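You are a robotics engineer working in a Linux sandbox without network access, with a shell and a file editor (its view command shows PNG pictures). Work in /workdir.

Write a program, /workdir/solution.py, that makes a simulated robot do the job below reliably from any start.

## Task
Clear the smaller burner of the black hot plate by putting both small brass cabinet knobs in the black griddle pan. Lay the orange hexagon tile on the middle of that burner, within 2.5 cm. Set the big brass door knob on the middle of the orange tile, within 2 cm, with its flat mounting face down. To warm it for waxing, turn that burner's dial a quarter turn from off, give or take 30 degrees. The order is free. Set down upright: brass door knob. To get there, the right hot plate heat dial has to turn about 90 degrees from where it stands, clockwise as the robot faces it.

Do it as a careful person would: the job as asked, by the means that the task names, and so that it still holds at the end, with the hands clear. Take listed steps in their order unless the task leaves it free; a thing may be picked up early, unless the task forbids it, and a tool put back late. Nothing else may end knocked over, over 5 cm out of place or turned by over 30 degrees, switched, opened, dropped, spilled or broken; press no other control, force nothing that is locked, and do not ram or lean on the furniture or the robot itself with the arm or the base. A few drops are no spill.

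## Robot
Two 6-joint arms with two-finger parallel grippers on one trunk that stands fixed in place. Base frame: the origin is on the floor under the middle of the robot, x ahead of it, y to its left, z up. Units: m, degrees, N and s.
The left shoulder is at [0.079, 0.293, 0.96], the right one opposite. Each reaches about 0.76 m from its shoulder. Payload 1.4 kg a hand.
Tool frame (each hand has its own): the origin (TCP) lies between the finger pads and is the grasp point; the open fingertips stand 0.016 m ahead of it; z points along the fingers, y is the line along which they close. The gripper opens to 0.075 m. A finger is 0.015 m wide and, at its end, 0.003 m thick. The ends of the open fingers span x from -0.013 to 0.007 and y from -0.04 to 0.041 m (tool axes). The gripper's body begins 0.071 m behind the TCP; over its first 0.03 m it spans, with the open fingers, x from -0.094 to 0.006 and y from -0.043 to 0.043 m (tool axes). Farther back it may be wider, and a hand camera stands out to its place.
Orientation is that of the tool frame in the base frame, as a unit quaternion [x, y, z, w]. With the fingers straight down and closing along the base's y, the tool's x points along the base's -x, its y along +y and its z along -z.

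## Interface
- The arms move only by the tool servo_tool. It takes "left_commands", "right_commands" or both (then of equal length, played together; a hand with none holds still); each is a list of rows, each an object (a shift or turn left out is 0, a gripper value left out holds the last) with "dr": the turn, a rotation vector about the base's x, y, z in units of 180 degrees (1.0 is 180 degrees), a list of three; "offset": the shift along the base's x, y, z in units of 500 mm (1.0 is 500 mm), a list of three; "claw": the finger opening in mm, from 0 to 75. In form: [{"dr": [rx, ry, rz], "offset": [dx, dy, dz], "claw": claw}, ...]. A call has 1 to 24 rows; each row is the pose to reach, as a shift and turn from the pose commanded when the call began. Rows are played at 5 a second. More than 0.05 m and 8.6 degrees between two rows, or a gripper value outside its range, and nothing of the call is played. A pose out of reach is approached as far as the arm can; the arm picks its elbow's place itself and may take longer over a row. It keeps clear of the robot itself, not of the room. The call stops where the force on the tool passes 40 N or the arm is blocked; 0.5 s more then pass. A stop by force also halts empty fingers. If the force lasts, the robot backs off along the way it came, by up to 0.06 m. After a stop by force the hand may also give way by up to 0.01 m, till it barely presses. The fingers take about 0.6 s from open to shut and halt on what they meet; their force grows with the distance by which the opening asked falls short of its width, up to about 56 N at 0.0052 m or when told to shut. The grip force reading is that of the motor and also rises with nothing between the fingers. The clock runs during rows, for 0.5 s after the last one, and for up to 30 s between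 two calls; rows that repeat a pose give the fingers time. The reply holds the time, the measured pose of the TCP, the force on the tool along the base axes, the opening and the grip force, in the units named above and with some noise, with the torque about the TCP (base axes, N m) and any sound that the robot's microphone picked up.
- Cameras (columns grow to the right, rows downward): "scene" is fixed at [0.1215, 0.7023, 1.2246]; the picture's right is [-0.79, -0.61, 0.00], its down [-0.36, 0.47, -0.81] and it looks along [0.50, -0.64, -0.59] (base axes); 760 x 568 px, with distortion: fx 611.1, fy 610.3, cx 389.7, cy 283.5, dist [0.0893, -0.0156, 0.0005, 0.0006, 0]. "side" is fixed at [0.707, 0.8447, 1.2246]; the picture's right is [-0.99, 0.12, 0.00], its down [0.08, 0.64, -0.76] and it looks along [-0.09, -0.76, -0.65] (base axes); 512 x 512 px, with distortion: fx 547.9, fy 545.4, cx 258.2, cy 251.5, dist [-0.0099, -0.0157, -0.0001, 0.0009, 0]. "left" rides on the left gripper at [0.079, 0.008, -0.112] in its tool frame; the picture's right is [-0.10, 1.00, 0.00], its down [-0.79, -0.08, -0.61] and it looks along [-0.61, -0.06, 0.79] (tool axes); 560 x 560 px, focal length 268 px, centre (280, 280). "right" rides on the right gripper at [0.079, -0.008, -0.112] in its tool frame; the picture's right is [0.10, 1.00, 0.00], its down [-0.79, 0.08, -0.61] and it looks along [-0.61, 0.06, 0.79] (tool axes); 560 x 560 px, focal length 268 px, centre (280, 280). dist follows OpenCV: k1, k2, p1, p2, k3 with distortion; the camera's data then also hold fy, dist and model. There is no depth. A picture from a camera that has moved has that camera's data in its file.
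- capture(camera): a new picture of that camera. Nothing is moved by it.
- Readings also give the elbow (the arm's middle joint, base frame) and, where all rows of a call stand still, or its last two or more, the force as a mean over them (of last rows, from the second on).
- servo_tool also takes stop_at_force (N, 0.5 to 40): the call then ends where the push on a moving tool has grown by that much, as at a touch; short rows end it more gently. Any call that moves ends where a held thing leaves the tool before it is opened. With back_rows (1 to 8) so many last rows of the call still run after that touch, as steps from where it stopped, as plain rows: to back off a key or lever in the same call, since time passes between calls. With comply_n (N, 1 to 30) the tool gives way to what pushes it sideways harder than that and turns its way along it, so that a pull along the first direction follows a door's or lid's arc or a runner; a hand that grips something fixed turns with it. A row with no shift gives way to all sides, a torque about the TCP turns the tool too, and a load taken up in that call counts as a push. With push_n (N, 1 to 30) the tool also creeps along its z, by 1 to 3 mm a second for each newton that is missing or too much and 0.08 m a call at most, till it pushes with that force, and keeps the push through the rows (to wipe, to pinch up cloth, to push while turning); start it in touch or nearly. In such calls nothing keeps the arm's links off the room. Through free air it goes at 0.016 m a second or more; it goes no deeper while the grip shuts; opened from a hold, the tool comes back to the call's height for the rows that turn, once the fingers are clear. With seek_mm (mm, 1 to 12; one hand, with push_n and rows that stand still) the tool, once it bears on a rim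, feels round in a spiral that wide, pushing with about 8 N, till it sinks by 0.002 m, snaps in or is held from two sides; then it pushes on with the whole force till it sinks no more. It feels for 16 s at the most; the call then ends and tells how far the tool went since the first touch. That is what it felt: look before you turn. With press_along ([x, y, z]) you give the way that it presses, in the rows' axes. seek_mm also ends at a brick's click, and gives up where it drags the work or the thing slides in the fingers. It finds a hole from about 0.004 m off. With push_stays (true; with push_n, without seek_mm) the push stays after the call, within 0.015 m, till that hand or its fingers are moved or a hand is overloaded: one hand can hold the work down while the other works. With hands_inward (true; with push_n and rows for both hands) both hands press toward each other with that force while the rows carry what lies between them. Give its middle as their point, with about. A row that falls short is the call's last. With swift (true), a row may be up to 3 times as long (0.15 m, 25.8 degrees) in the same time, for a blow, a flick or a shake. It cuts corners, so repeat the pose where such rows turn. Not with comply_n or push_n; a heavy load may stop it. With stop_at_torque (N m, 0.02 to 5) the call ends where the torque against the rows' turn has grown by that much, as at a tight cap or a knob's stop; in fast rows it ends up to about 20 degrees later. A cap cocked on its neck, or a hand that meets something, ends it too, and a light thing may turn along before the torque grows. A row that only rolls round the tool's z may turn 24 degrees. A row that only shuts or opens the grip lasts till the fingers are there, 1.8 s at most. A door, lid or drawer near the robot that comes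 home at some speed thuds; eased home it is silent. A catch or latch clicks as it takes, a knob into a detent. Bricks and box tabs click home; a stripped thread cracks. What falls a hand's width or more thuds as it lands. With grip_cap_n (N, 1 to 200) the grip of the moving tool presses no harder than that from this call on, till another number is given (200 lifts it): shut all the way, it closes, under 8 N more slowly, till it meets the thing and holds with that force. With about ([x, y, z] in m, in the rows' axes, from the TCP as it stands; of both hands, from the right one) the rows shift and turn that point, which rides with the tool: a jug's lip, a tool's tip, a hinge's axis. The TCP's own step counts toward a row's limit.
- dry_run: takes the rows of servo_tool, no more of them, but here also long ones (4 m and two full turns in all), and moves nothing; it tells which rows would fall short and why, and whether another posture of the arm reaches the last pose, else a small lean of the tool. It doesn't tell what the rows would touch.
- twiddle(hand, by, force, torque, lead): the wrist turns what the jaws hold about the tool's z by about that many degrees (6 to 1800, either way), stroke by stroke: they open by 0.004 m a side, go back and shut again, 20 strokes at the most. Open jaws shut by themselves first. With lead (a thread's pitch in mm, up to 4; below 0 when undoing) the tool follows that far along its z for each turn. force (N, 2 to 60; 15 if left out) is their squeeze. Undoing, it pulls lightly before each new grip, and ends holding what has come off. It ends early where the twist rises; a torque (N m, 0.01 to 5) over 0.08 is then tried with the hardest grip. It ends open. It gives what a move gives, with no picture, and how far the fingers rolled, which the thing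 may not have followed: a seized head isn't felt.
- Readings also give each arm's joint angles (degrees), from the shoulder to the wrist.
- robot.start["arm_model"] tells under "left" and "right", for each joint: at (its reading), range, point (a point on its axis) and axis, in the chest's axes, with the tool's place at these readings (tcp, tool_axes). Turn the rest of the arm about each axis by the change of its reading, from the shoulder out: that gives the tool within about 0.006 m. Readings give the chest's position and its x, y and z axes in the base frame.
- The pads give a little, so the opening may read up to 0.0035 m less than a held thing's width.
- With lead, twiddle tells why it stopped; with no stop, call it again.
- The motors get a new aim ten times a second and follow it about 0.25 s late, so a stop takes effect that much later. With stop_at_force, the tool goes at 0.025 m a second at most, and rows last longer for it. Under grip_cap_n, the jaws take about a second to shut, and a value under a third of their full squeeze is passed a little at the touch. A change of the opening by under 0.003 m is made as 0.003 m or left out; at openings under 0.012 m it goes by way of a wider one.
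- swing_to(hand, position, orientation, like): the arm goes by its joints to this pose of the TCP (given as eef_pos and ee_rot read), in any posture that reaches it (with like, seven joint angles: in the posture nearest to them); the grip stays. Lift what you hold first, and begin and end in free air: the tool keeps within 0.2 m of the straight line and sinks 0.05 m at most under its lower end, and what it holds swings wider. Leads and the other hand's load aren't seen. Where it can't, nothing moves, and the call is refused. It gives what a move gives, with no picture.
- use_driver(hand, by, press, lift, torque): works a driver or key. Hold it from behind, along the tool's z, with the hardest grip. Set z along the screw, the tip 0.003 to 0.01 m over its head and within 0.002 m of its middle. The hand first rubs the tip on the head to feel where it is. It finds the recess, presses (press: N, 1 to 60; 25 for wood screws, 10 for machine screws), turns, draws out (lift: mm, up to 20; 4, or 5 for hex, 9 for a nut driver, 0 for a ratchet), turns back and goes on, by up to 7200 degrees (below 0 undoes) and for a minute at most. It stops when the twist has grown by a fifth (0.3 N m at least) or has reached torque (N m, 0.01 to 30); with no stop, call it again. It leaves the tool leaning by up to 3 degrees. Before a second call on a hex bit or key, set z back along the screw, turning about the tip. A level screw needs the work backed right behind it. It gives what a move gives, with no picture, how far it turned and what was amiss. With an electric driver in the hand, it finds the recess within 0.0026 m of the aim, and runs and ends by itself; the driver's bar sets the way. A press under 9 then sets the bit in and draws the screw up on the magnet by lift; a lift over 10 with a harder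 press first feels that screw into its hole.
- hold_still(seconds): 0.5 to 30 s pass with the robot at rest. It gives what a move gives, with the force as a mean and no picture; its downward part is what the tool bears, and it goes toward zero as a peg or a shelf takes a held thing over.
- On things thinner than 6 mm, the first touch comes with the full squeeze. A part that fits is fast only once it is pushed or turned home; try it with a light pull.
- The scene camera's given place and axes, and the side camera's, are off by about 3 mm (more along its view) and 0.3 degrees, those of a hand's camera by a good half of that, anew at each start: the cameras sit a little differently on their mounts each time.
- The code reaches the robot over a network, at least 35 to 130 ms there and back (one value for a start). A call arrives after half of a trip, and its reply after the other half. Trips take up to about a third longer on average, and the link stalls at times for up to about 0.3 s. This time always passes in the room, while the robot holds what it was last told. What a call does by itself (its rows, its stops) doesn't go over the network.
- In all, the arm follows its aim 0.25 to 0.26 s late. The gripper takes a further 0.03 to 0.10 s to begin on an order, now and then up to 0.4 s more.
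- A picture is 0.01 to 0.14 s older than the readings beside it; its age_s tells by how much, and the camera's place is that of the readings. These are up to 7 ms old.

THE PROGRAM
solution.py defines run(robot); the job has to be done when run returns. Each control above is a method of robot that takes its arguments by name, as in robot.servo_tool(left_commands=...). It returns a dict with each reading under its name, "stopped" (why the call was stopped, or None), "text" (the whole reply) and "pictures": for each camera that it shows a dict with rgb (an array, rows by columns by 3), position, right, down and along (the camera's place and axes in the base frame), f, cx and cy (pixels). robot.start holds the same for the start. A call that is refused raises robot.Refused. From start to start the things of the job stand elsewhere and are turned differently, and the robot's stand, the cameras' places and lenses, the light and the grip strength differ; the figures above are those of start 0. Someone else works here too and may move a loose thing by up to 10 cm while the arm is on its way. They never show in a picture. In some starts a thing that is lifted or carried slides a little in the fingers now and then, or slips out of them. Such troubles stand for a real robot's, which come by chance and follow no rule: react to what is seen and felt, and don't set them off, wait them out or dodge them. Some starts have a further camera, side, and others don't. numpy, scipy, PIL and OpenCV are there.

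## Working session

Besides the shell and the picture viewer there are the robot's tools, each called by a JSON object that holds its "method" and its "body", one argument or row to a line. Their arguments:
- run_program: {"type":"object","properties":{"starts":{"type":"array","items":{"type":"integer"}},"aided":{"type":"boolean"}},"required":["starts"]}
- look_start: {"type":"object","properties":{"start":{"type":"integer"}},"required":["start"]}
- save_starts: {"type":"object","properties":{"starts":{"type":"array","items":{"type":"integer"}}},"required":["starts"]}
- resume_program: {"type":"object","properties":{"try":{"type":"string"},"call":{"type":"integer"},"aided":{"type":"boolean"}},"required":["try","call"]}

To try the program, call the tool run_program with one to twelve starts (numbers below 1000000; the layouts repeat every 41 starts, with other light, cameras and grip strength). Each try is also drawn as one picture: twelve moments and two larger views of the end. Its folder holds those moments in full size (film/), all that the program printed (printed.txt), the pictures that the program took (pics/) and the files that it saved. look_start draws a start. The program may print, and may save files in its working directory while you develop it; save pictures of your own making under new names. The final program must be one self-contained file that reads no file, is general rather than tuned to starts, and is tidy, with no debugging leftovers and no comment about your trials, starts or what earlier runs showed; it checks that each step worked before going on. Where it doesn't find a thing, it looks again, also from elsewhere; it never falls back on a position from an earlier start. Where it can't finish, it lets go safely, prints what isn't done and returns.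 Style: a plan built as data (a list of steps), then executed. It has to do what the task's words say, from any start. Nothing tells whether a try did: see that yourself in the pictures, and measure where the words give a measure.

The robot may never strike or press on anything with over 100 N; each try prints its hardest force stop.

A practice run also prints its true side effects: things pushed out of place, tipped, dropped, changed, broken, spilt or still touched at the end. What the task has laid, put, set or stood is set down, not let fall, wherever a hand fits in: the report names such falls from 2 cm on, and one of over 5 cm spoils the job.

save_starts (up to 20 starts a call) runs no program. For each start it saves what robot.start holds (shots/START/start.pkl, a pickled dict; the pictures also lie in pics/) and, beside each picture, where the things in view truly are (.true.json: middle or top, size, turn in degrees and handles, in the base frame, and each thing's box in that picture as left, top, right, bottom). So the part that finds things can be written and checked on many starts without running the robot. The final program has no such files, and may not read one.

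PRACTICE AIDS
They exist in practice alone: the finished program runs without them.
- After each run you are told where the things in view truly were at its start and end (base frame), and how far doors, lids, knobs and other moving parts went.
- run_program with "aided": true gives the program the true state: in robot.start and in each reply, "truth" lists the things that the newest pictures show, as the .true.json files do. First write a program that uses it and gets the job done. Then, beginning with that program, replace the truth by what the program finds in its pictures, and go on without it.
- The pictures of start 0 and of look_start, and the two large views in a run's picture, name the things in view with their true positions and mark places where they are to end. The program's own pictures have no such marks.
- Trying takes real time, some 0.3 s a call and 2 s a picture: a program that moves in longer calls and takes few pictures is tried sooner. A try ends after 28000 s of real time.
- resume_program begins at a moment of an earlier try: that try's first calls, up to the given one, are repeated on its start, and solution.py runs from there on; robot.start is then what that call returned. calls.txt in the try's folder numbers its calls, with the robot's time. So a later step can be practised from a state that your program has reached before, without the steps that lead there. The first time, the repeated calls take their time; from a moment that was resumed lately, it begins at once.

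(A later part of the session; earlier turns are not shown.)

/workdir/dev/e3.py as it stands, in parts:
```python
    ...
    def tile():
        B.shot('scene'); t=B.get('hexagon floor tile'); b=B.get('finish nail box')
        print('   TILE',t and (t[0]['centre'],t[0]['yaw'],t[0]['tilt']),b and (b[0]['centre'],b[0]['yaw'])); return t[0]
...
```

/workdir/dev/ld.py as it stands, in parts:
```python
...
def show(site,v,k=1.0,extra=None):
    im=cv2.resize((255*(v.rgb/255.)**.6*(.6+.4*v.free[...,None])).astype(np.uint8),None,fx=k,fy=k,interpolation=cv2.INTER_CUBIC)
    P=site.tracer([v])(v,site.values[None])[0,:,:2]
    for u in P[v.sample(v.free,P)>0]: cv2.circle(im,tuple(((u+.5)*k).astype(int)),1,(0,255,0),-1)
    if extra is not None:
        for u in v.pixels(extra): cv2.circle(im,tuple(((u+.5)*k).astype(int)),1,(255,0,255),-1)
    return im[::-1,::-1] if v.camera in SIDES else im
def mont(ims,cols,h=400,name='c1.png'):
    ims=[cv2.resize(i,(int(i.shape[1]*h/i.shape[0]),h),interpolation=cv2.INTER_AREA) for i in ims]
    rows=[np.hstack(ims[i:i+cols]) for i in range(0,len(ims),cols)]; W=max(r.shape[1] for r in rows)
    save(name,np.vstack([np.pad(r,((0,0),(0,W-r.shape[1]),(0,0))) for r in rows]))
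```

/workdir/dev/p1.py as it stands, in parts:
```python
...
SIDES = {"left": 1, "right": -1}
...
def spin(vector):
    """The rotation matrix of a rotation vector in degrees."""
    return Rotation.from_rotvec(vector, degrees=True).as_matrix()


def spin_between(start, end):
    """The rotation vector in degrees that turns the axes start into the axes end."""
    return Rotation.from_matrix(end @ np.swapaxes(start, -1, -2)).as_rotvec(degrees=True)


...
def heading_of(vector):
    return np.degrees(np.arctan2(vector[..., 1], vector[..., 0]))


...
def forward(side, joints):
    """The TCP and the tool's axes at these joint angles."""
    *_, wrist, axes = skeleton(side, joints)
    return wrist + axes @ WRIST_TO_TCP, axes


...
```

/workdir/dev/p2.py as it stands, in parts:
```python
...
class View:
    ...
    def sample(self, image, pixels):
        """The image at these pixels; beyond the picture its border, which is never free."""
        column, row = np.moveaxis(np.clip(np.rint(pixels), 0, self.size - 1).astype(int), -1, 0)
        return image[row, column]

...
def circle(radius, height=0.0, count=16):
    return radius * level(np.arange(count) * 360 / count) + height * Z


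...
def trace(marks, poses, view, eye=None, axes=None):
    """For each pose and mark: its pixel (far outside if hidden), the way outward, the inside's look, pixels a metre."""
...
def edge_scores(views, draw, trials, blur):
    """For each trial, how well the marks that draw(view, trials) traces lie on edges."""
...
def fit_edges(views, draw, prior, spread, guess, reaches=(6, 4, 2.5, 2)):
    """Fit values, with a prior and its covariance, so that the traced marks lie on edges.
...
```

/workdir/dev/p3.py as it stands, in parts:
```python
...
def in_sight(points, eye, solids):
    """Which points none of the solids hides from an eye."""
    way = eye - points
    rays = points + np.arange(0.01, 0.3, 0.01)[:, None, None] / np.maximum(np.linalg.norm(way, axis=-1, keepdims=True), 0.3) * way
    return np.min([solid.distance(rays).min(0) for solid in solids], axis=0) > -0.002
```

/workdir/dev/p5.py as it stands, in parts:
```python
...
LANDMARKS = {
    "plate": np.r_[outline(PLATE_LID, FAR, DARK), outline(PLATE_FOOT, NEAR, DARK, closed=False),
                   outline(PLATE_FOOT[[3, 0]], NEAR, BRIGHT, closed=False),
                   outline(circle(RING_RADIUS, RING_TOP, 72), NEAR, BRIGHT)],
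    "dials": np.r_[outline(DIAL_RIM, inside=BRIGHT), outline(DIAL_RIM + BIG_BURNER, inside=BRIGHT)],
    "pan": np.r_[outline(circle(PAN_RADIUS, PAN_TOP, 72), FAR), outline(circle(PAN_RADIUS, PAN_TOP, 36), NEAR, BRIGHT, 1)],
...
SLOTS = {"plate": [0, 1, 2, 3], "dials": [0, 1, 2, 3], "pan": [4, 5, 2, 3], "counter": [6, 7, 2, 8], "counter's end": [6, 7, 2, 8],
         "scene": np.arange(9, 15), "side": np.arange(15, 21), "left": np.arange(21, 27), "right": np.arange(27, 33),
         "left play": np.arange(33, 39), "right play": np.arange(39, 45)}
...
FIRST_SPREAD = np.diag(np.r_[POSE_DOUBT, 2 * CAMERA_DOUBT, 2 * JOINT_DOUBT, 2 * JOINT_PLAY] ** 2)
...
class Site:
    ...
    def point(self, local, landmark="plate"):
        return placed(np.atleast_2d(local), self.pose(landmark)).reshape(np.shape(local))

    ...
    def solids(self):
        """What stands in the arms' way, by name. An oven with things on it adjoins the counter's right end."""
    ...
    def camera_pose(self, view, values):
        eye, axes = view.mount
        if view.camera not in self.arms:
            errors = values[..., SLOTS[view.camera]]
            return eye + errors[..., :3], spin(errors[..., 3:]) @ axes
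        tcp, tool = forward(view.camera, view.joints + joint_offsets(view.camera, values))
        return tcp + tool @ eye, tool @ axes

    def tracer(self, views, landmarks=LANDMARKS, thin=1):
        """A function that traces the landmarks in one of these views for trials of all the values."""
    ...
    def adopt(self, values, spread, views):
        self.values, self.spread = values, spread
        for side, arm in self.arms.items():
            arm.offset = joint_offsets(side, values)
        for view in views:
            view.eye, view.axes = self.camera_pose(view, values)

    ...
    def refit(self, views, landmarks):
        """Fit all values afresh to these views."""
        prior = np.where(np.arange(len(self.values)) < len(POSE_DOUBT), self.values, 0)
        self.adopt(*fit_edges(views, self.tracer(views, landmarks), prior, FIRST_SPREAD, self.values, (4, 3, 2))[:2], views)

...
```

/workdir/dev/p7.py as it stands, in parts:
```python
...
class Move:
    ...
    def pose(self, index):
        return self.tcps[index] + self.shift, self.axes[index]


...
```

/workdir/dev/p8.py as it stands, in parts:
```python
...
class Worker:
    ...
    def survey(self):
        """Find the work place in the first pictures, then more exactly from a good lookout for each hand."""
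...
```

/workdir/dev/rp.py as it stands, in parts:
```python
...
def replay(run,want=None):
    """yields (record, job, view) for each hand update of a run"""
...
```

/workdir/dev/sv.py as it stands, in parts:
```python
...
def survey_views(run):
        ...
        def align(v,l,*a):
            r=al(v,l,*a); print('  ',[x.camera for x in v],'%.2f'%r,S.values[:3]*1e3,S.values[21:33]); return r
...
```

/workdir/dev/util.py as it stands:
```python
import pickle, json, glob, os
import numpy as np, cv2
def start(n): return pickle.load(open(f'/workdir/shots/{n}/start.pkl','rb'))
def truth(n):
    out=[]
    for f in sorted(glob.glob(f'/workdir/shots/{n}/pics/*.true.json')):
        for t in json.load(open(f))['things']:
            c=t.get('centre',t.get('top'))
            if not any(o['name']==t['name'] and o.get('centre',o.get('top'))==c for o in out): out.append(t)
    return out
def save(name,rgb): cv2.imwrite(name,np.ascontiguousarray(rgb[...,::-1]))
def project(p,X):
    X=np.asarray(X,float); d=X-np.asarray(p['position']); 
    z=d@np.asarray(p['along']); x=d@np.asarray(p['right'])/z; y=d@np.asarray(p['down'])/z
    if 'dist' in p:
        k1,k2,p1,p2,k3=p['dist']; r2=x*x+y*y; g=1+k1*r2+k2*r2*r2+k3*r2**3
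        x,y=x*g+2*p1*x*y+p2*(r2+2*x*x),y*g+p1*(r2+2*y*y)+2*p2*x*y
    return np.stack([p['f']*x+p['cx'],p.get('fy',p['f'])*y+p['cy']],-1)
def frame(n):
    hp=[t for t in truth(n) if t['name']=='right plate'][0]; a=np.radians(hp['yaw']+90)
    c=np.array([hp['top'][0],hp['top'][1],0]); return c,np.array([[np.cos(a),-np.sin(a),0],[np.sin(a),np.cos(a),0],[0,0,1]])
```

```bash
cd /workdir/dev; export OMP_NUM_THREADS=1; cat > pm.py <<'E'
import resource,sys,runpy
sys.argv=sys.argv[1:]; runpy.run_path(sys.argv[0],run_name='__main__'); print('peak MB',resource.getrusage(resource.RUSAGE_SELF).ru_maxrss//1024)
E
python pm.py t11.py "[34]" 2>&1 | cut -c1-400 | tail -3; python sv.py 035_start97 035_start83 035_start105 2>&1 | tail -30
```

```text
34 [ 0.54  -0.085] L c0.0 h-41 p56>c0.0|L c0.0 h-36 p52>c0.0|push 70 w-180 R c1.9 h0 p75|scoop R c0.6 h30 p21 lay R c0.1 h24 p31 s0|R c0.0 h-6 p56>c0.0|dial R c5.3 h-21 p32 45|dial R c1.3 h-21 p32 45 30s
peak MB 135
   ['scene'] 0.67 [593.6  14.9 439.6] [0. 0. 0. 0. 0. 0. 0. 0. 0. 0. 0. 0.]
   ['side'] 0.59 [591.9  12.8 439.6] [0. 0. 0. 0. 0. 0. 0. 0. 0. 0. 0. 0.]
   ['left', 'left'] 0.72 [591.7  12.6 441.1] [ 0.3  0.8 -1.4  1.1 -0.2  3.1  0.   0.   0.   0.   0.   0. ]
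   ['right', 'right'] 0.58 [589.8  12.6 441.4] [ 0.2  0.6 -1.1  1.  -0.2  3.1 -1.2  2.1 -2.   2.7 -0.  -5.2]
035_start97 True [588.2  12.7 441.8] [ 0.1  0.5 -0.8  1.  -0.2  3.1 -1.1  1.9 -1.7  2.7 -0.  -5. ]
   ['scene'] 0.69 [508.3 249.5 439.6] [0. 0. 0. 0. 0. 0. 0. 0. 0. 0. 0. 0.]
   ['side'] 0.76 [511.2 249.2 440.8] [0. 0. 0. 0. 0. 0. 0. 0. 0. 0. 0. 0.]
   ['left', 'left'] 0.54 [510.2 249.6 443.5] [ 0.3  0.6 -1.6  1.2  0.4  0.5  0.   0.   0.   0.   0.   0. ]
   ['right', 'right'] 0.52 [509.  249.1 443.6] [ 0.2  0.4 -1.3  1.1  0.4  0.5 -0.3 -2.2  0.5  0.5 -0.8  1.3]
035_start83 True [510.  250.3 445.6] [ 0.2  0.2 -1.5  1.4  0.3  0.5  1.  -2.2  0.4  0.5  0.   2.8]
   ['scene'] 0.71 [643.8 -82.2 440.5] [0. 0. 0. 0. 0. 0. 0. 0. 0. 0. 0. 0.]
   ['side'] 0.77 [642.1 -82.4 439.8] [0. 0. 0. 0. 0. 0. 0. 0. 0. 0. 0. 0.]
   ['left', 'left'] 0.72 [648.6 -85.  436.7] [ 0.9 -0.   0.7 -2.9  1.4  0.7  0.   0.   0.   0.   0.   0. ]
   ['right', 'right'] 0.62 [648.2 -85.8 436.8] [ 0.9 -0.   0.6 -2.9  1.4  0.7 -0.1  1.2 -1.6 -0.6  1.3 -2. ]
035_start105 True [647.5 -86.9 435.9] [ 0.8  0.2  0.4 -2.7  1.4  0.6 -0.5  1.1 -0.9 -1.3  1.2 -2.4]
```

```bash
cd /workdir/dev; export OMP_NUM_THREADS=1; cat > sv2.py <<'E'
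from sv import *
ims=[]
for run in sys.argv[1:]:
    job,fixed,hands=survey_views(run); S=job.site
    S.survey(fixed,hands); v=hands[1]; ims.append(show(S,v,1.2)); print(run,S.values[:3]*1e3,S.values[27:33])
    k=np.r_[SLOTS['right'],SLOTS['right play']]
    S.values[k]=0; S.spread[k,:]=0; S.spread[:,k]=0; S.spread[k,k]=FIRST_SPREAD[k,k]; S.adopt(S.values,S.spread,hands)
    print(S.align([v],LANDMARKS),S.values[:3]*1e3,S.values[27:33]); ims.append(show(S,v,1.2)); ims.append(show(S,hands[3],1.2))
mont(ims,3,600)
E
python sv2.py 035_start97 035_start83
```

```text
035_start97 [588.2  12.7 441.8] [-1.1  1.9 -1.7  2.7 -0.  -5. ]
0.5853066726486523 [586.9  12.4 441.8] [-0.8  1.1 -1.9  4.1  0.5 -4.7]
035_start83 [510.  250.3 445.6] [ 1.  -2.2  0.4  0.5  0.   2.8]
0.4850456063616338 [510.9 251.5 445.2] [ 0.7 -2.7  2.9 -0.9  0.4  2.2]
```

View /workdir/dev/c1.png

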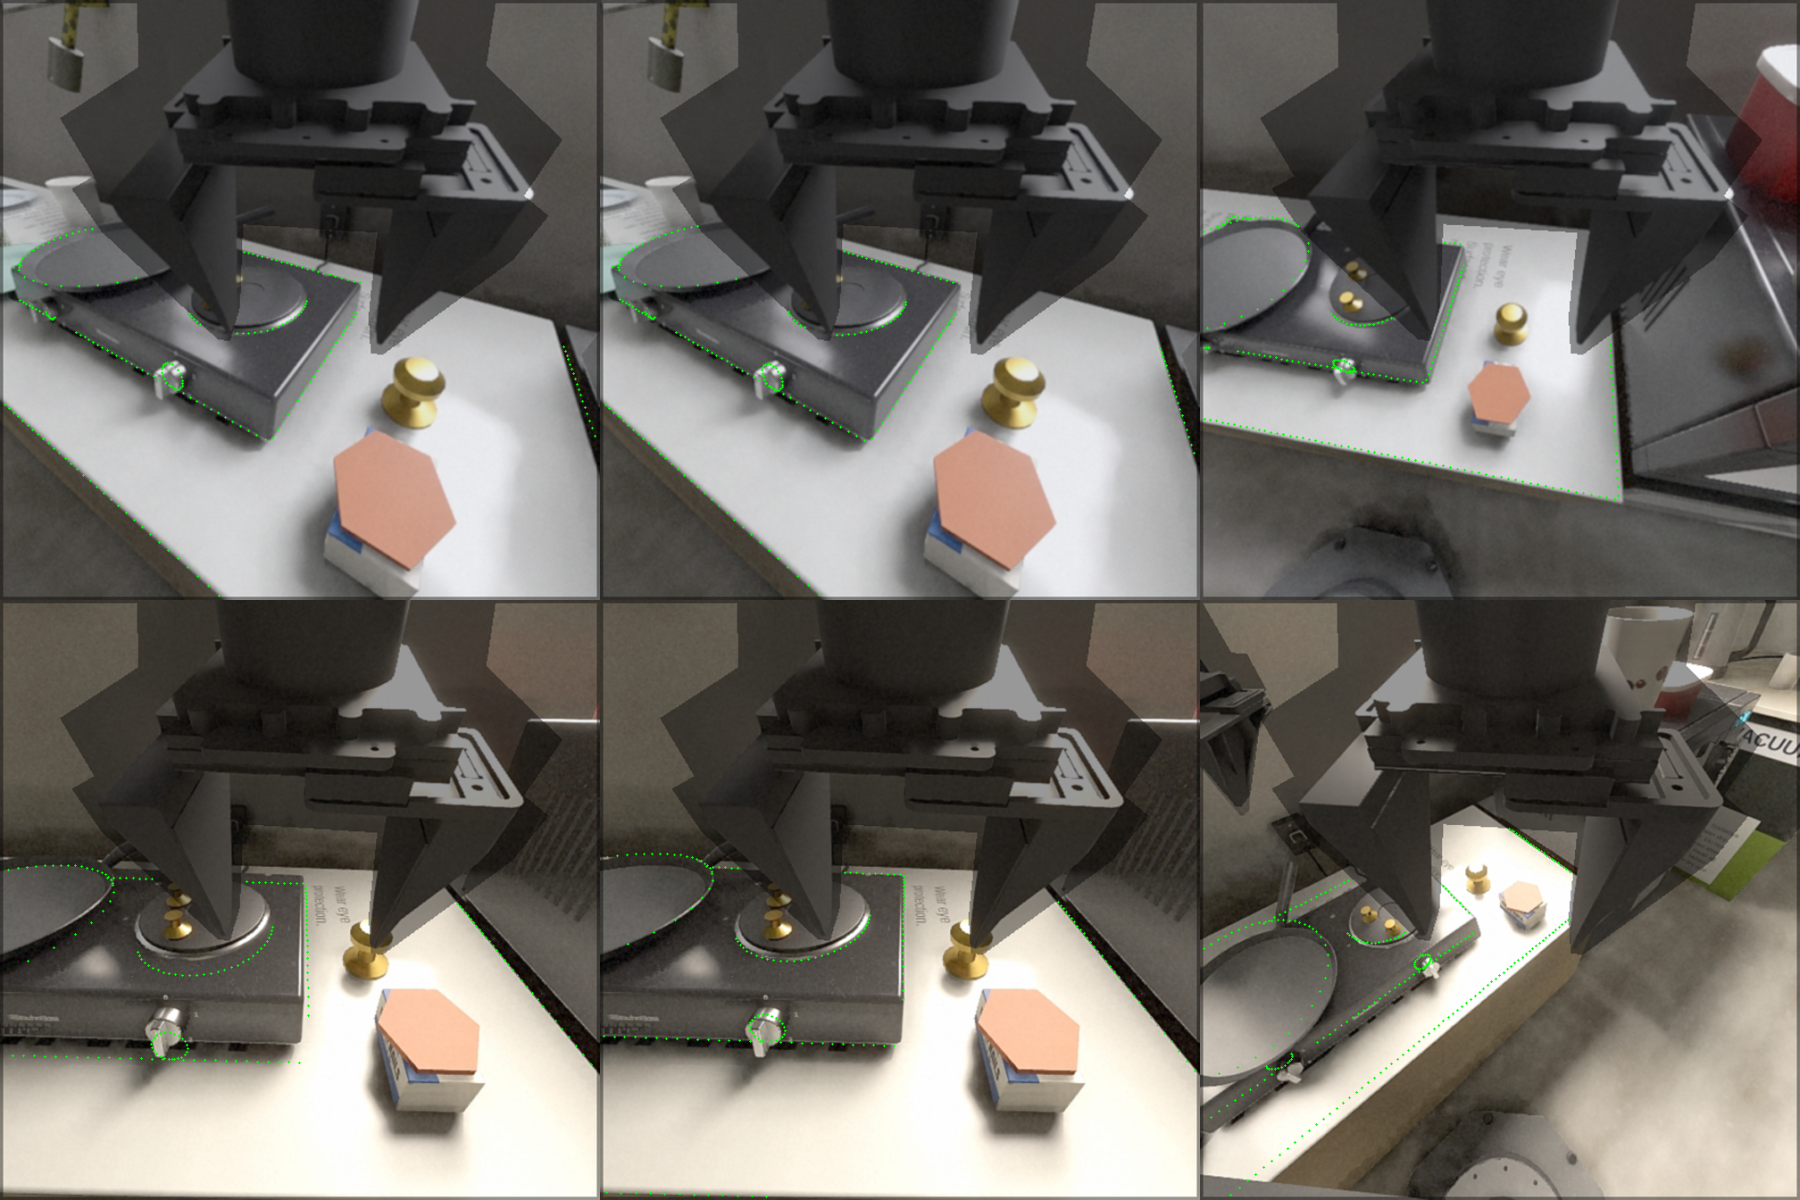

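```bash
cd /workdir/dev; export OMP_NUM_THREADS=1; cat > of.py <<'E'
from ld import *
import pickle
rows={}
for d in sorted(glob.glob('/workdir/runs/0[23]*')):
    if not os.path.exists(d+'/upd.pkl'): continue
    U=pickle.load(open(d+'/upd.pkl','rb')); n=int(d.split('start')[1])
    for s in SIDES:
        u=[x for x in U if x['side']==s]
        if len(u)>5: rows[n,s]=(u[-1]['values'][SLOTS[s]],np.array([x['q'] for x in u]))
O=[]
for (n,s),(o,Q) in rows.items():
    q0=np.array([-19*SIDES[s],34,90,45,0,0.]); 
    d=lambda q:(forward(s,q+o)[0]-forward(s,q)[0])*1e3
    print('%4d %5s'%(n,s),o,'start',d(q0),'work',d(Q).mean(0),d(Q).std(0),'ang %.1f'%np.linalg.norm(spin_between(forward(s,q0)[1],forward(s,q0+o)[1]))); O.append(o)
O=np.array(O); C=O.T@O/len(O); sd=np.sqrt(np.diag(C)); np.set_printoptions(precision=2); print(sd); print(C/sd/sd[:,None]); w,V=np.linalg.eigh(C); print(np.sqrt(w)); print(V.T)
E
python of.py
```

```text
  12  left [ 1.2  0.4 -0.4  1.   1.2  0. ] start [-1.3  3.7 -0. ] work [-1.5  5.8 -3.4] [1.8 1.3 1.1] ang 2.0
  12 right [-0.6  0.6  0.2 -0.4 -1.8 -3.8] start [-0.9 -1.2 -4.3] work [-2.1 -4.8 -6.1] [1.9 1.  0.8] ang 3.7
  28 right [-1.3  0.3 -0.1 -2.4 -0.6  3.5] start [10.   0.6 -3.5] work [ 4.6 -4.9 -0.2] [2.6 3.  3.2] ang 5.3
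   3  left [ 1.5  1.   0.2  1.   2.3 -4.2] start [-8.   1.2 -4.2] work [ -8.7   7.7 -11.4] [2.4 2.9 2.5] ang 6.6
   3 right [-1.1  1.4 -0.4  1.1 -1.3  1.5] start [-5.2 -2.7 -4.8] work [ -6.2  -9.4 -13.1] [2.8 1.7 2.4] ang 3.6
  10  left [ 0.5  1.5 -2.2  2.7  0.1  4.2] start [1.  5.3 0.8] work [ 0.   5.8 -6.7] [2.2 1.6 2.5] ang 4.2
  10 right [ 0.4 -0.2  0.9 -0.4  0.3 -1.5] start [-3.2 -0.5 -1.5] work [-3.8  0.2 -0.9] [0.8 1.  0.7] ang 1.9
  13  left [-1.1  0.3  0.1 -2.5 -2.5 -0.2] start [ 8.9 -2.  -3.9] work [ 6.1 -3.8 -0.2] [1.7 1.8 3.1] ang 3.4
  13 right [-2.3  1.8 -1.4  1.8 -1.7  3.3] start [-1.  -6.2 -3.9] work [  2.9 -15.8 -12.1] [3.3 2.8 2.3] ang 6.3
   6  left [ 0.3  0.7 -0.3 -0.2 -0.6 -1.1] start [ 1.6  2.2 -3. ] work [ 0.8  4.1 -4.5] [0.8 0.6 0.4] ang 1.6
   6 right [-0.2  0.7 -1.1  2.7  1.1 -1.7] start [-3.9 -7.3  1.9] work [-4.1 -7.5 -6.2] [2.3 1.5 3.3] ang 3.0
   1  left [ 1.1  0.2 -0.1 -0.7  0.   1.4] start [ 4.8  5.9 -1.5] work [3.6 8.8 0. ] [2.1 1.9 0.7] ang 0.6
  20  left [-1.1  0.5  0.1 -1.4 -2.6  3. ] start [ 4.9  2.1 -3.8] work [ 0.7 -1.4 -2.2] [1.4 0.8 1.1] ang 4.9
  36 right [ 0.2 -0.8  1.6 -4.9 -1.2 -2.4] start [10.8  6.5 -4.2] work [10.7  1.   9.1] [2.1 4.  4.7] ang 5.1
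  18  left [-0.4  0.1 -0.1 -0.8 -0.5 -0.4] start [ 3.1 -2.1 -0.8] work [ 2.  -3.3  1.1] [0.8 0.4 0.4] ang 0.9
  18 right [-1.   1.  -1.7  3.1 -0.4 -5.6] start [-1.5 -9.3  2.3] work [ -0.1 -11.8  -9.4] [3.3 2.1 3.6] ang 5.3
   9  left [ 0.5 -0.2  0.8 -0.6  1.5 -0.2] start [-2.9 -0.8 -1.5] work [-2.5  0.6 -0.1] [0.7 1.  1.2] ang 1.7
   9 right [-0.5  1.3 -1.3  2.   0.5 -1.7] start [-1.6 -6.3 -1.2] work [-2.6 -8.9 -9.3] [2.2 1.1 2.1] ang 2.4
  21  left [ 0.6  1.9 -2.3  4.3 -0.1 -0.3] start [-6.3  5.5  0.8] work [ -6.1   9.1 -17.8] [1.4 1.5 3.5] ang 4.0
  21 right [-0.4  0.7  0.1  1.2  0.3 -1.7] start [-5.6 -6.7 -2.5] work [-8.4 -7.  -8. ] [1.7 0.7 1.8] ang 2.3
 101  left [ 0.6  1.6 -1.8  0.7 -0.2  0.8] start [ 6.   3.  -2.9] work [ 2.4  6.7 -7.7] [1.2 0.8 1. ] ang 0.5
 101 right [-0.9 -0.1  1.6 -3.3 -1.2  2.2] start [ 3.4  1.3 -6.9] work [ 2.4 -3.1 -1. ] [1.3 1.7 2.8] ang 3.7
 103  left [ 0.6  1.6 -1.8  4.  -0.6 -0.2] start [-7.4  7.4  0.9] work [ -6.8  10.6 -17. ] [1.7 1.6 3.1] ang 4.0
 103 right [-0.2  0.4  0.2  1.1 -0.1 -1.9] start [-6.  -4.6 -1.5] work [-5.8 -5.4 -6.7] [2.  1.7 2.2] ang 2.4
 105  left [ 0.9  0.2 -0.3 -1.8  1.7  0.8] start [ 8.6 -2.1 -1.8] work [ 8.4 -1.2  1.8] [0.5 1.7 0.8] ang 2.6
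 105 right [-0.2  0.9 -0.6 -0.6  1.1 -1.7] start [ 5.7 -3.6 -3.4] work [ 1.9 -4.9 -3.8] [1.5 0.9 1.2] ang 1.9
 107  left [-0.3  0.1  1.  -1.5 -1.7  0.6] start [ 0.4  3.7 -4.4] work [-1.7  3.1 -1.6] [0.8 0.8 1.8] ang 1.9
 107 right [-0.8  1.9 -2.4  2.3 -0.4  1.1] start [ 1.9 -1.9 -1.4] work [ -1.7  -6.1 -10.8] [1.8 0.7 1.6] ang 2.6
 117  left [ 0.8  1.  -1.4  1.7  0.1  0.2] start [1.  4.2 0.5] work [ 1.4  7.5 -6.1] [1.2 0.6 1.4] ang 1.4
 117 right [ 0.2 -0.9  1.9 -3.1  0.1  4.5] start [ 1.2  5.1 -3.5] work [1.3 4.9 5.7] [2.1 1.7 3.9] ang 4.7
 120  left [ 2.1  1.8 -2.2  2.6  0.9  1.6] start [ 2.1 10.4 -0.7] work [  2.   16.1 -11.2] [2.8 2.2 3. ] ang 2.5
 120 right [ 0.1 -1.3  3.1 -4.8 -1.6 -1.9] start [ 1.9  4.2 -5.7] work [1.6 4.8 7.1] [1.8 0.8 4.1] ang 4.0
 122  left [ 0.1 -0.6  0.9 -4.1 -0.7  1.4] start [13.4 -0.9 -2.5] work [13.  -1.2  9.4] [1.1 2.5 2.8] ang 4.1
 122 right [ 0.  -0.1  0.2 -2.3  1.5  0.2] start [ 9.1 -1.3 -2.2] work [ 6.4 -1.4  4.9] [2.2 2.3 2.6] ang 2.6
  83  left [-0.1 -0.3 -0.4  0.7  0.   0.4] start [ 0.4 -0.3  3.5] work [ 2.1 -1.2  2.6] [0.4 1.  0.9] ang 0.5
  83 right [ 0.3 -3.5  5.4 -2.8  0.2  2. ] start [-15.   -2.4   0.9] work [-5.7  0.1 12.2] [0.8 0.4 2.2] ang 1.9
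  90 right [-1.8  1.9 -2.   4.4 -2.4  0.4] start [-9.  -5.6  0.3] work [ -9.3 -11.3 -16.5] [4.2 5.5 3.8] ang 5.5
  97  left [-0.   0.5 -0.7  1.1 -0.2  3. ] start [0.1 2.8 0.7] work [-0.6  2.9 -2.7] [0.4 0.2 0.4] ang 3.2
  97 right [-0.5  1.3 -1.7  4.4  0.5 -4.6] start [ -7.8 -10.9   2.5] work [ -9.3 -11.2  -7. ] [4.  1.2 0.5] ang 5.8
[0.88 1.16 1.57 2.52 1.19 2.33]
[[ 1.   -0.16  0.06 -0.02  0.66 -0.08]
 [-0.16  1.   -0.9   0.72 -0.11 -0.08]
 [ 0.06 -0.9   1.   -0.8  -0.04  0.07]
 [-0.02  0.72 -0.8   1.    0.16 -0.21]
 [ 0.66 -0.11 -0.04  0.16  1.   -0.19]
 [-0.08 -0.08  0.07 -0.21 -0.19  1.  ]]
[0.37 0.56 0.93 1.37 2.27 3.07]
[[-0.04  0.78  0.61  0.04  0.15  0.03]
 [ 0.82  0.05  0.12  0.09 -0.55 -0.01]
 [-0.23 -0.48  0.61  0.56 -0.17  0.07]
 [-0.52  0.22 -0.1  -0.14 -0.8  -0.17]
 [ 0.06 -0.15  0.22 -0.18  0.12 -0.94]
 [-0.    0.3  -0.44  0.79  0.06 -0.29]]
```

```bash
cd /workdir/dev; export OMP_NUM_THREADS=1; cat > sv3.py <<'E'
from sv import *
ims=[]
def shares(S,views): return [ '%.2f'%(lambda f:f[2]/(f[3]+10))(fit_edges([v],S.tracer([v]),S.values,FIRST_SPREAD*1e-6,S.values,(2,))) for v in views]
for run in sys.argv[1:]:
    job,fixed,hands=survey_views(run); S=job.site
    S.survey(fixed,hands); print(run,shares(S,fixed+hands),[v.joints for v in hands if v.camera=='right'])
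    U=pickle.load(open(glob.glob('/workdir/runs/'+run)[0]+'/upd.pkl','rb'))
    more=[v for u,j,v in replay(run,lambda u:u['side']=='right' and u['r']>.5)][::3]
    S.adopt(U[-1]['values'].copy(),S.spread,hands); S.values[33:]=0
    for k in range(3):
        S.refit(fixed+hands+more,LANDMARKS); print(S.values[:3]*1e3,S.values[21:33],S.values[39:],S.values[9:12]*1e3,S.values[15:18]*1e3,shares(S,fixed+hands+more))
    ims+=[show(S,v,1.2) for v in [hands[1],hands[3],more[1]]]
mont(ims,3,600)
E
python sv3.py 035_start97 035_start83
```

```text
035_start97 ['0.73', '0.74', '0.58', '0.52', '0.70', '0.52'] [array([22.8, 54.4, 98.1, -8.4, -0.9,  3.6]), array([10.6, 38.8, 87.1, 39.6, -0.5, 10.8])]
[587.8  10.8 441.4] [-0.1  0.6 -1.   1.1 -0.2  3.  -0.9  1.7 -2.2  4.2  0.1 -5.3] [-0.   0.  -0.   0.1  0.  -0.1] [-2.3 -0.8  2.5] [-1.1 -0.1 -0.5] ['0.73', '0.74', '0.59', '0.12', '0.71', '0.20', '0.57', '0.24', '0.21', '0.22', '0.56']
[587.4  12.7 441.2] [ 0.   0.5 -0.8  1.  -0.3  3.  -0.8  2.1 -1.8  2.9  0.1 -5.2] [-0.   0.  -0.   0.1  0.  -0.1] [-2.9  0.   2.7] [-1.4  0.8 -0.2] ['0.74', '0.75', '0.57', '0.15', '0.69', '0.21', '0.55', '0.28', '0.30', '0.23', '0.49']
[586.9  13.9 440.7] [ 0.   0.5 -0.6  0.9 -0.4  3.  -0.6  2.2 -1.1  1.6  0.  -4.8] [-0.  0. -0.  0.  0. -0.] [-3.4  0.3  2.9] [-1.5  1.1  0. ] ['0.74', '0.74', '0.52', '0.13', '0.67', '0.30', '0.47', '0.16', '0.23', '0.19', '0.42']
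035_start83 ['0.72', '0.72', '0.39', '0.24', '0.62', '0.71'] [array([39.7, 79.6, 40.7, 27.7,  0.1, -2.2]), array([49.2, 31.4, 79.5, 55.3, -0.4, 49. ])]
[513.6 254.7 445.6] [ 0.3  0.8 -2.5  1.7 -0.   0.6  0.3 -1.9  2.2 -1.4  0.   2. ] [ 0. -0.  0. -0.  0.  0.] [ 1.5 -0.2  4. ] [1.3 4.1 2.5] ['0.70', '0.71', '0.35', '0.34', '0.64', '0.18', '0.46', '0.62']
[514.3 255.6 446.1] [ 0.4  0.8 -2.6  1.8 -0.   0.6  0.3 -1.8  1.9 -1.3  0.   2. ] [ 0. -0.  0. -0.  0.  0.] [1.7 0.2 4. ] [1.6 4.5 2.5] ['0.70', '0.70', '0.35', '0.35', '0.66', '0.17', '0.49', '0.61']
[514.6 255.9 446.4] [ 0.4  0.9 -2.7  1.8  0.   0.7  0.3 -1.8  1.8 -1.3  0.   2. ] [ 0. -0.  0. -0.  0.  0.] [1.8 0.3 4. ] [1.7 4.6 2.6] ['0.70', '0.71', '0.35', '0.36', '0.66', '0.17', '0.50', '0.61']
```

View /workdir/dev/c1.png

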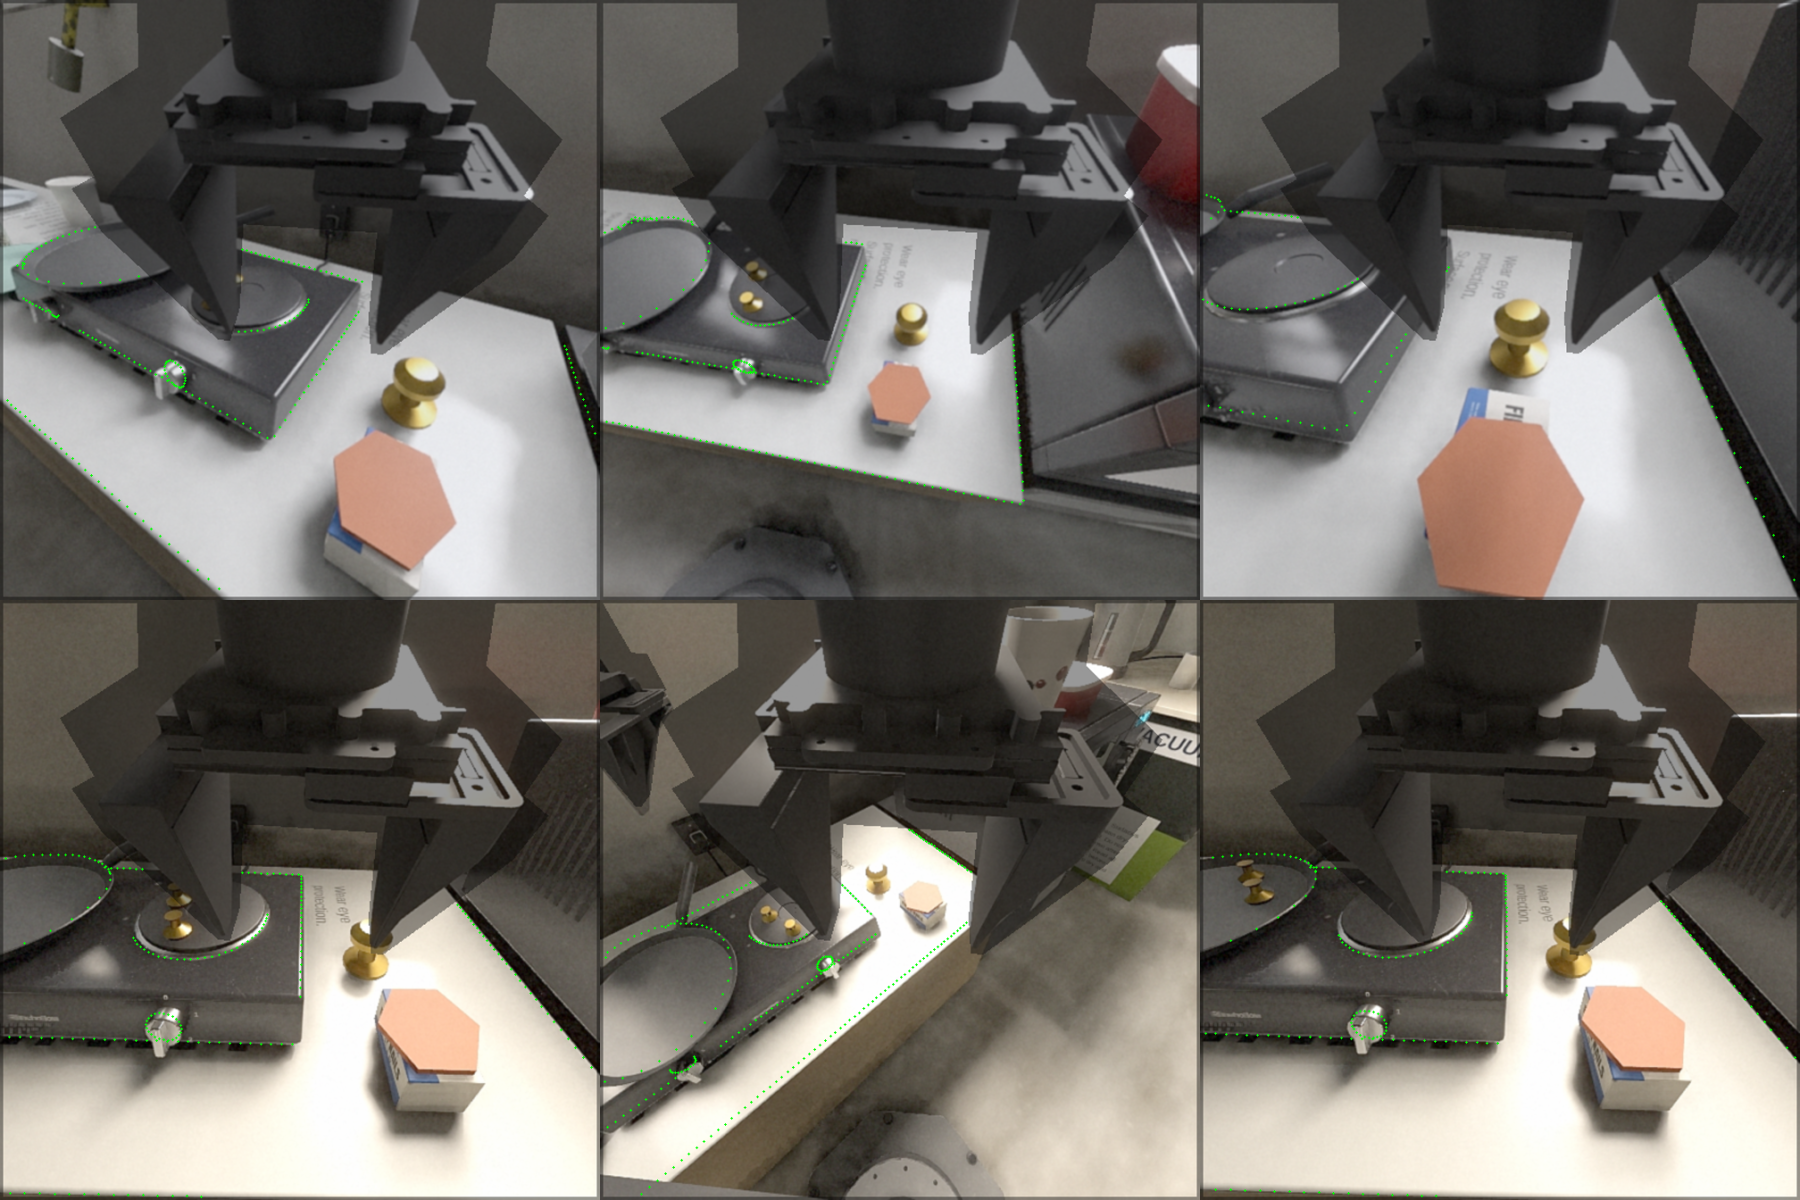

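```bash
cd /workdir/dev; export OMP_NUM_THREADS=1; cat /workdir/runs/035_start97/pics/004_right.json; echo; cat /workdir/runs/035_start83/pics/004_right.json; echo; cat /workdir/runs/035_start83/pics/000_left.json; echo; cat util.py; ls /workdir/runs/035_start83/pics | grep -c true; head -c 600 /workdir/runs/035_start97/calls.txt
```

```text
{"position": [0.3218, -0.1891, 0.7252], "right": [-0.4234, 0.906, 0.0002], "down": [0.4532, 0.2115, 0.8659], "along": [0.7844, 0.3668, -0.5002], "f": 267.8, "cx": 280.0, "cy": 280.0, "age_s": 0.024}
{"position": [0.3915, -0.0413, 0.7209], "right": [-0.7316, 0.6802, -0.0448], "down": [0.3544, 0.4355, 0.8276], "along": [0.5825, 0.5895, -0.5596], "f": 267.8, "cx": 280.0, "cy": 280.0, "age_s": 0.036}
{"position": [0.3538, 0.3359, 0.924], "right": [0.1082, 0.9941, 0.0072], "down": [0.7839, -0.0899, 0.6143], "along": [0.6114, -0.0609, -0.789], "f": 267.8, "cx": 280.0, "cy": 280.0, "age_s": 0.031}
import pickle, json, glob, os
import numpy as np, cv2
def start(n): return pickle.load(open(f'/workdir/shots/{n}/start.pkl','rb'))
def truth(n):
    out=[]
    for f in sorted(glob.glob(f'/workdir/shots/{n}/pics/*.true.json')):
        for t in json.load(open(f))['things']:
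            c=t.get('centre',t.get('top'))
            if not any(o['name']==t['name'] and o.get('centre',o.get('top'))==c for o in out): out.append(t)
    return out
def save(name,rgb): cv2.imwrite(name,np.ascontiguousarray(rgb[...,::-1]))
def project(p,X):
    X=np.asarray(X,float); d=X-np.asarray(p['position']); 
    z=d@np.asarray(p['along']); x=d@np.asarray(p['right'])/z; y=d@np.asarray(p['down'])/z
    if 'dist' in p:
        k1,k2,p1,p2,k3=p['dist']; r2=x*x+y*y; g=1+k1*r2+k2*r2*r2+k3*r2**3
        x,y=x*g+2*p1*x*y+p2*(r2+2*x*x),y*g+p1*(r2+2*y*y)+2*p2*x*y
    return np.stack([p['f']*x+p['cx'],p.get('fy',p['f'])*y+p['cy']],-1)
def frame(n):
    hp=[t for t in truth(n) if t['name']=='right plate'][0]; a=np.radians(hp['yaw']+90)
    c=np.array([hp['top'][0],hp['top'][1],0]); return c,np.array([[np.cos(a),-np.sin(a),0],[np.sin(a),np.cos(a),0],[0,0,1]])
0
1 11.9 s servo_tool
2 14.4 s servo_tool
3 14.5 s capture
4 18.9 s servo_tool
5 23.2 s servo_tool
6 23.4 s capture
7 35.4 s capture
8 36.2 s capture
9 36.5 s capture
10 51.3 s servo_tool
11 51.4 s capture
12 54.8 s servo_tool
13 55.0 s capture
14 58.4 s servo_tool
15 59.8 s servo_tool
16 60.9 s servo_tool
17 62.3 s servo_tool
18 63.8 s servo_tool
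19 65.3 s servo_tool
20 66.9 s servo_tool
21 69.4 s servo_tool
22 72.7 s servo_tool
23 72.8 s capture
24 75.4 s servo_tool
25 76.5 s servo_tool
26 78.5 s servo_tool
27 80.0 s servo_tool
28 82.2 s servo_tool
29 85.0 s servo_tool
30 85.2 s capture
31 85.
```

```bash
cd /workdir/dev; export OMP_NUM_THREADS=1; cat > pv.py <<'E'
from sv import *
def true_site(S,n):
    c,R=frame(n%41); h=heading_of(R[:,0])
    S.values[:]=0; S.values[:9]=[*c[:2],.44,h,*(c+R@[-.02,.24,0])[:2],*(c+R@[-.2396,-.415,0])[:2],h]
def free_fit(S,v,guess):
    base=S.values.copy(); base[SLOTS[v.camera]]=guess
    draw0=S.tracer([v]); eye0,ax0=S.camera_pose(v,base)
    marks={name:LANDMARKS[name][in_sight(S.point(LANDMARKS[name][:,:3],name),eye0,[S.solids()[k] for k in('plate','pan','pan rim')])] for name in LANDMARKS}
    def draw(view,T):
        eye=eye0+T[:,:3]; ax=spin(T[:,3:])@ax0
        return np.concatenate([trace(marks[k],np.tile(S.pose(k),(len(T),1)),view,eye[:,None],ax) for k in LANDMARKS],1)
    sd=np.array([.008]*3+[1.5]*3); rng=np.random.default_rng(0); st=np.zeros((1,6))
    for blur,w,kept in((8,1.2,400),(4,.35,150),(2.5,.18,60),(1.5,.1,30)):
        st=st[rng.integers(len(st),size=4000)]+w*rng.normal(size=(4000,6)); st=st[np.argsort(-edge_scores([v],draw,st*sd,blur))[:kept]]
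    f=max([fit_edges([v],draw,np.zeros(6),np.diag(sd**2)*4,s*sd) for s in st[::3]],key=lambda f:f[2])
    v.eye,v.axes=eye0+f[0][:3],spin(f[0][3:])@ax0; v.P=draw(v,f[0][None])[0,:,:2]
    return f[2]/(f[3]+10),np.sqrt(np.diag(f[1]))
def showp(v,k=1.):
    im=cv2.resize((255*(v.rgb/255.)**.6*(.6+.4*v.free[...,None])).astype(np.uint8),None,fx=k,fy=k)
    for u in v.P[v.sample(v.free,v.P)>0]: cv2.circle(im,tuple(((u+.5)*k).astype(int)),1,(0,255,0),-1)
    return im[::-1,::-1]
if __name__=='__main__':
  run,side=sys.argv[1:3]; n=int(run.split('start')[1])
  job,fixed,hands=survey_views(run); S=job.site; true_site(S,n)
  U=pickle.load(open(glob.glob('/workdir/runs/'+run)[0]+'/upd.pkl','rb')); guess=U[-1]['values'][SLOTS[side]]
  V=[v for v in hands[::-1] if v.camera==side]+[v for u,j,v in replay(run,lambda u:u['side']==side)][:int(sys.argv[3])]
  for v in V:
    e0,a0=S.camera_pose(v,S.values); r,sd=free_fit(S,v,guess); tool=forward(side,v.joints)[1]
    print(v.joints,'%.2f'%r,'move',(v.eye-e0)*1e3,'turn',spin_between(a0,v.axes),'in tool',spin_between(a0,v.axes)@tool,'sd',sd*[1e3,1e3,1e3,1,1,1])
  mont([showp(v) for v in V],4,450)
E
python pv.py 035_start97 right 10
```

```text
[10.6 38.8 87.1 39.6 -0.5 10.8] 0.67 move [ 7.2 -6.   7.3] turn [-1.   3.5  3.9] in tool [ 1.   3.5 -3.8] sd [3.4 2.  1.6 0.2 0.4 0.1]
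[22.8 54.4 98.1 -8.4 -0.9  3.6] 0.67 move [  8.1 -12.9   3.5] turn [-3.4  3.   3.6] in tool [ 0.7  4.1 -4. ] sd [1.5 1.1 1.6 0.1 0.3 0.1]
[11.7 73.1 72.2  3.1  1.8 11.7] 0.72 move [  5.  -11.7   4.3] turn [-2.1  3.7  4. ] in tool [ 0.9  3.9 -4.3] sd [1.3 1.6 1.4 0.2 0.4 0.3]
[11.5 77.5 76.  -4.4  1.6 11.2] 0.60 move [ 6.8 -4.5  2.8] turn [-3.4  3.9  4. ] in tool [ 2.1  4.  -4.7] sd [1.6 2.4 1.8 0.3 0.6 0.5]
[ 46.3  96.5 100.6 -76.8  64.  -42.5] 0.77 move [21.8 -9.   9.5] turn [-7.1  4.3  1.6] in tool [-0.8  1.1 -8.4] sd [0.8 6.8 3.8 0.8 0.6 0.4]
[24.8 52.6 99.9 -9.9  0.5  5.2] 0.66 move [  7.  -11.6   2.2] turn [-3.7  3.   3.9] in tool [ 0.8  4.2 -4.5] sd [1.5 1.1 1.7 0.1 0.3 0.1]
[ 46.4  96.3 100.3 -76.8  63.8 -41.2] 0.76 move [ 20.4 -11.8   9.1] turn [-7.1  4.3  1.6] in tool [-0.9  1.1 -8.4] sd [0.7 6.1 3.6 0.7 0.5 0.4]
[ 23.9  53.2 100.5 -10.9  -0.6   4.3] 0.69 move [  6.9 -11.6   2.1] turn [-3.6  3.   4. ] in tool [ 0.7  4.2 -4.4] sd [1.4 1.1 1.7 0.1 0.3 0.1]
[ 46.5  96.6 100.9 -78.   63.9 -41. ] 0.76 move [20.9 -9.  10.1] turn [-7.3  4.4  1.5] in tool [-0.9  1.3 -8.5] sd [0.7 7.3 4.1 0.8 0.6 0.5]
[ 24.   53.3 100.8 -12.1  -0.4   4.8] 0.67 move [  6.6 -11.6   2. ] turn [-3.7  2.9  3.9] in tool [ 0.7  4.2 -4.4] sd [1.4 1.1 1.7 0.1 0.3 0.1]
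[11.5 70.5 81.2 -4.4  1.5 11.1] 0.67 move [ 4.6 -9.9  4.3] turn [-2.2  3.7  4.3] in tool [ 0.7  3.9 -4.6] sd [1.3 1.5 1.4 0.2 0.4 0.2]
[11.  77.4 78.6 -8.2  1.7 11.3] 0.59 move [ 6.6 -4.4  3.2] turn [-3.3  4.1  3.9] in tool [ 1.9  4.2 -4.6] sd [1.7 2.7 2.6 0.4 1.  0.9]
```

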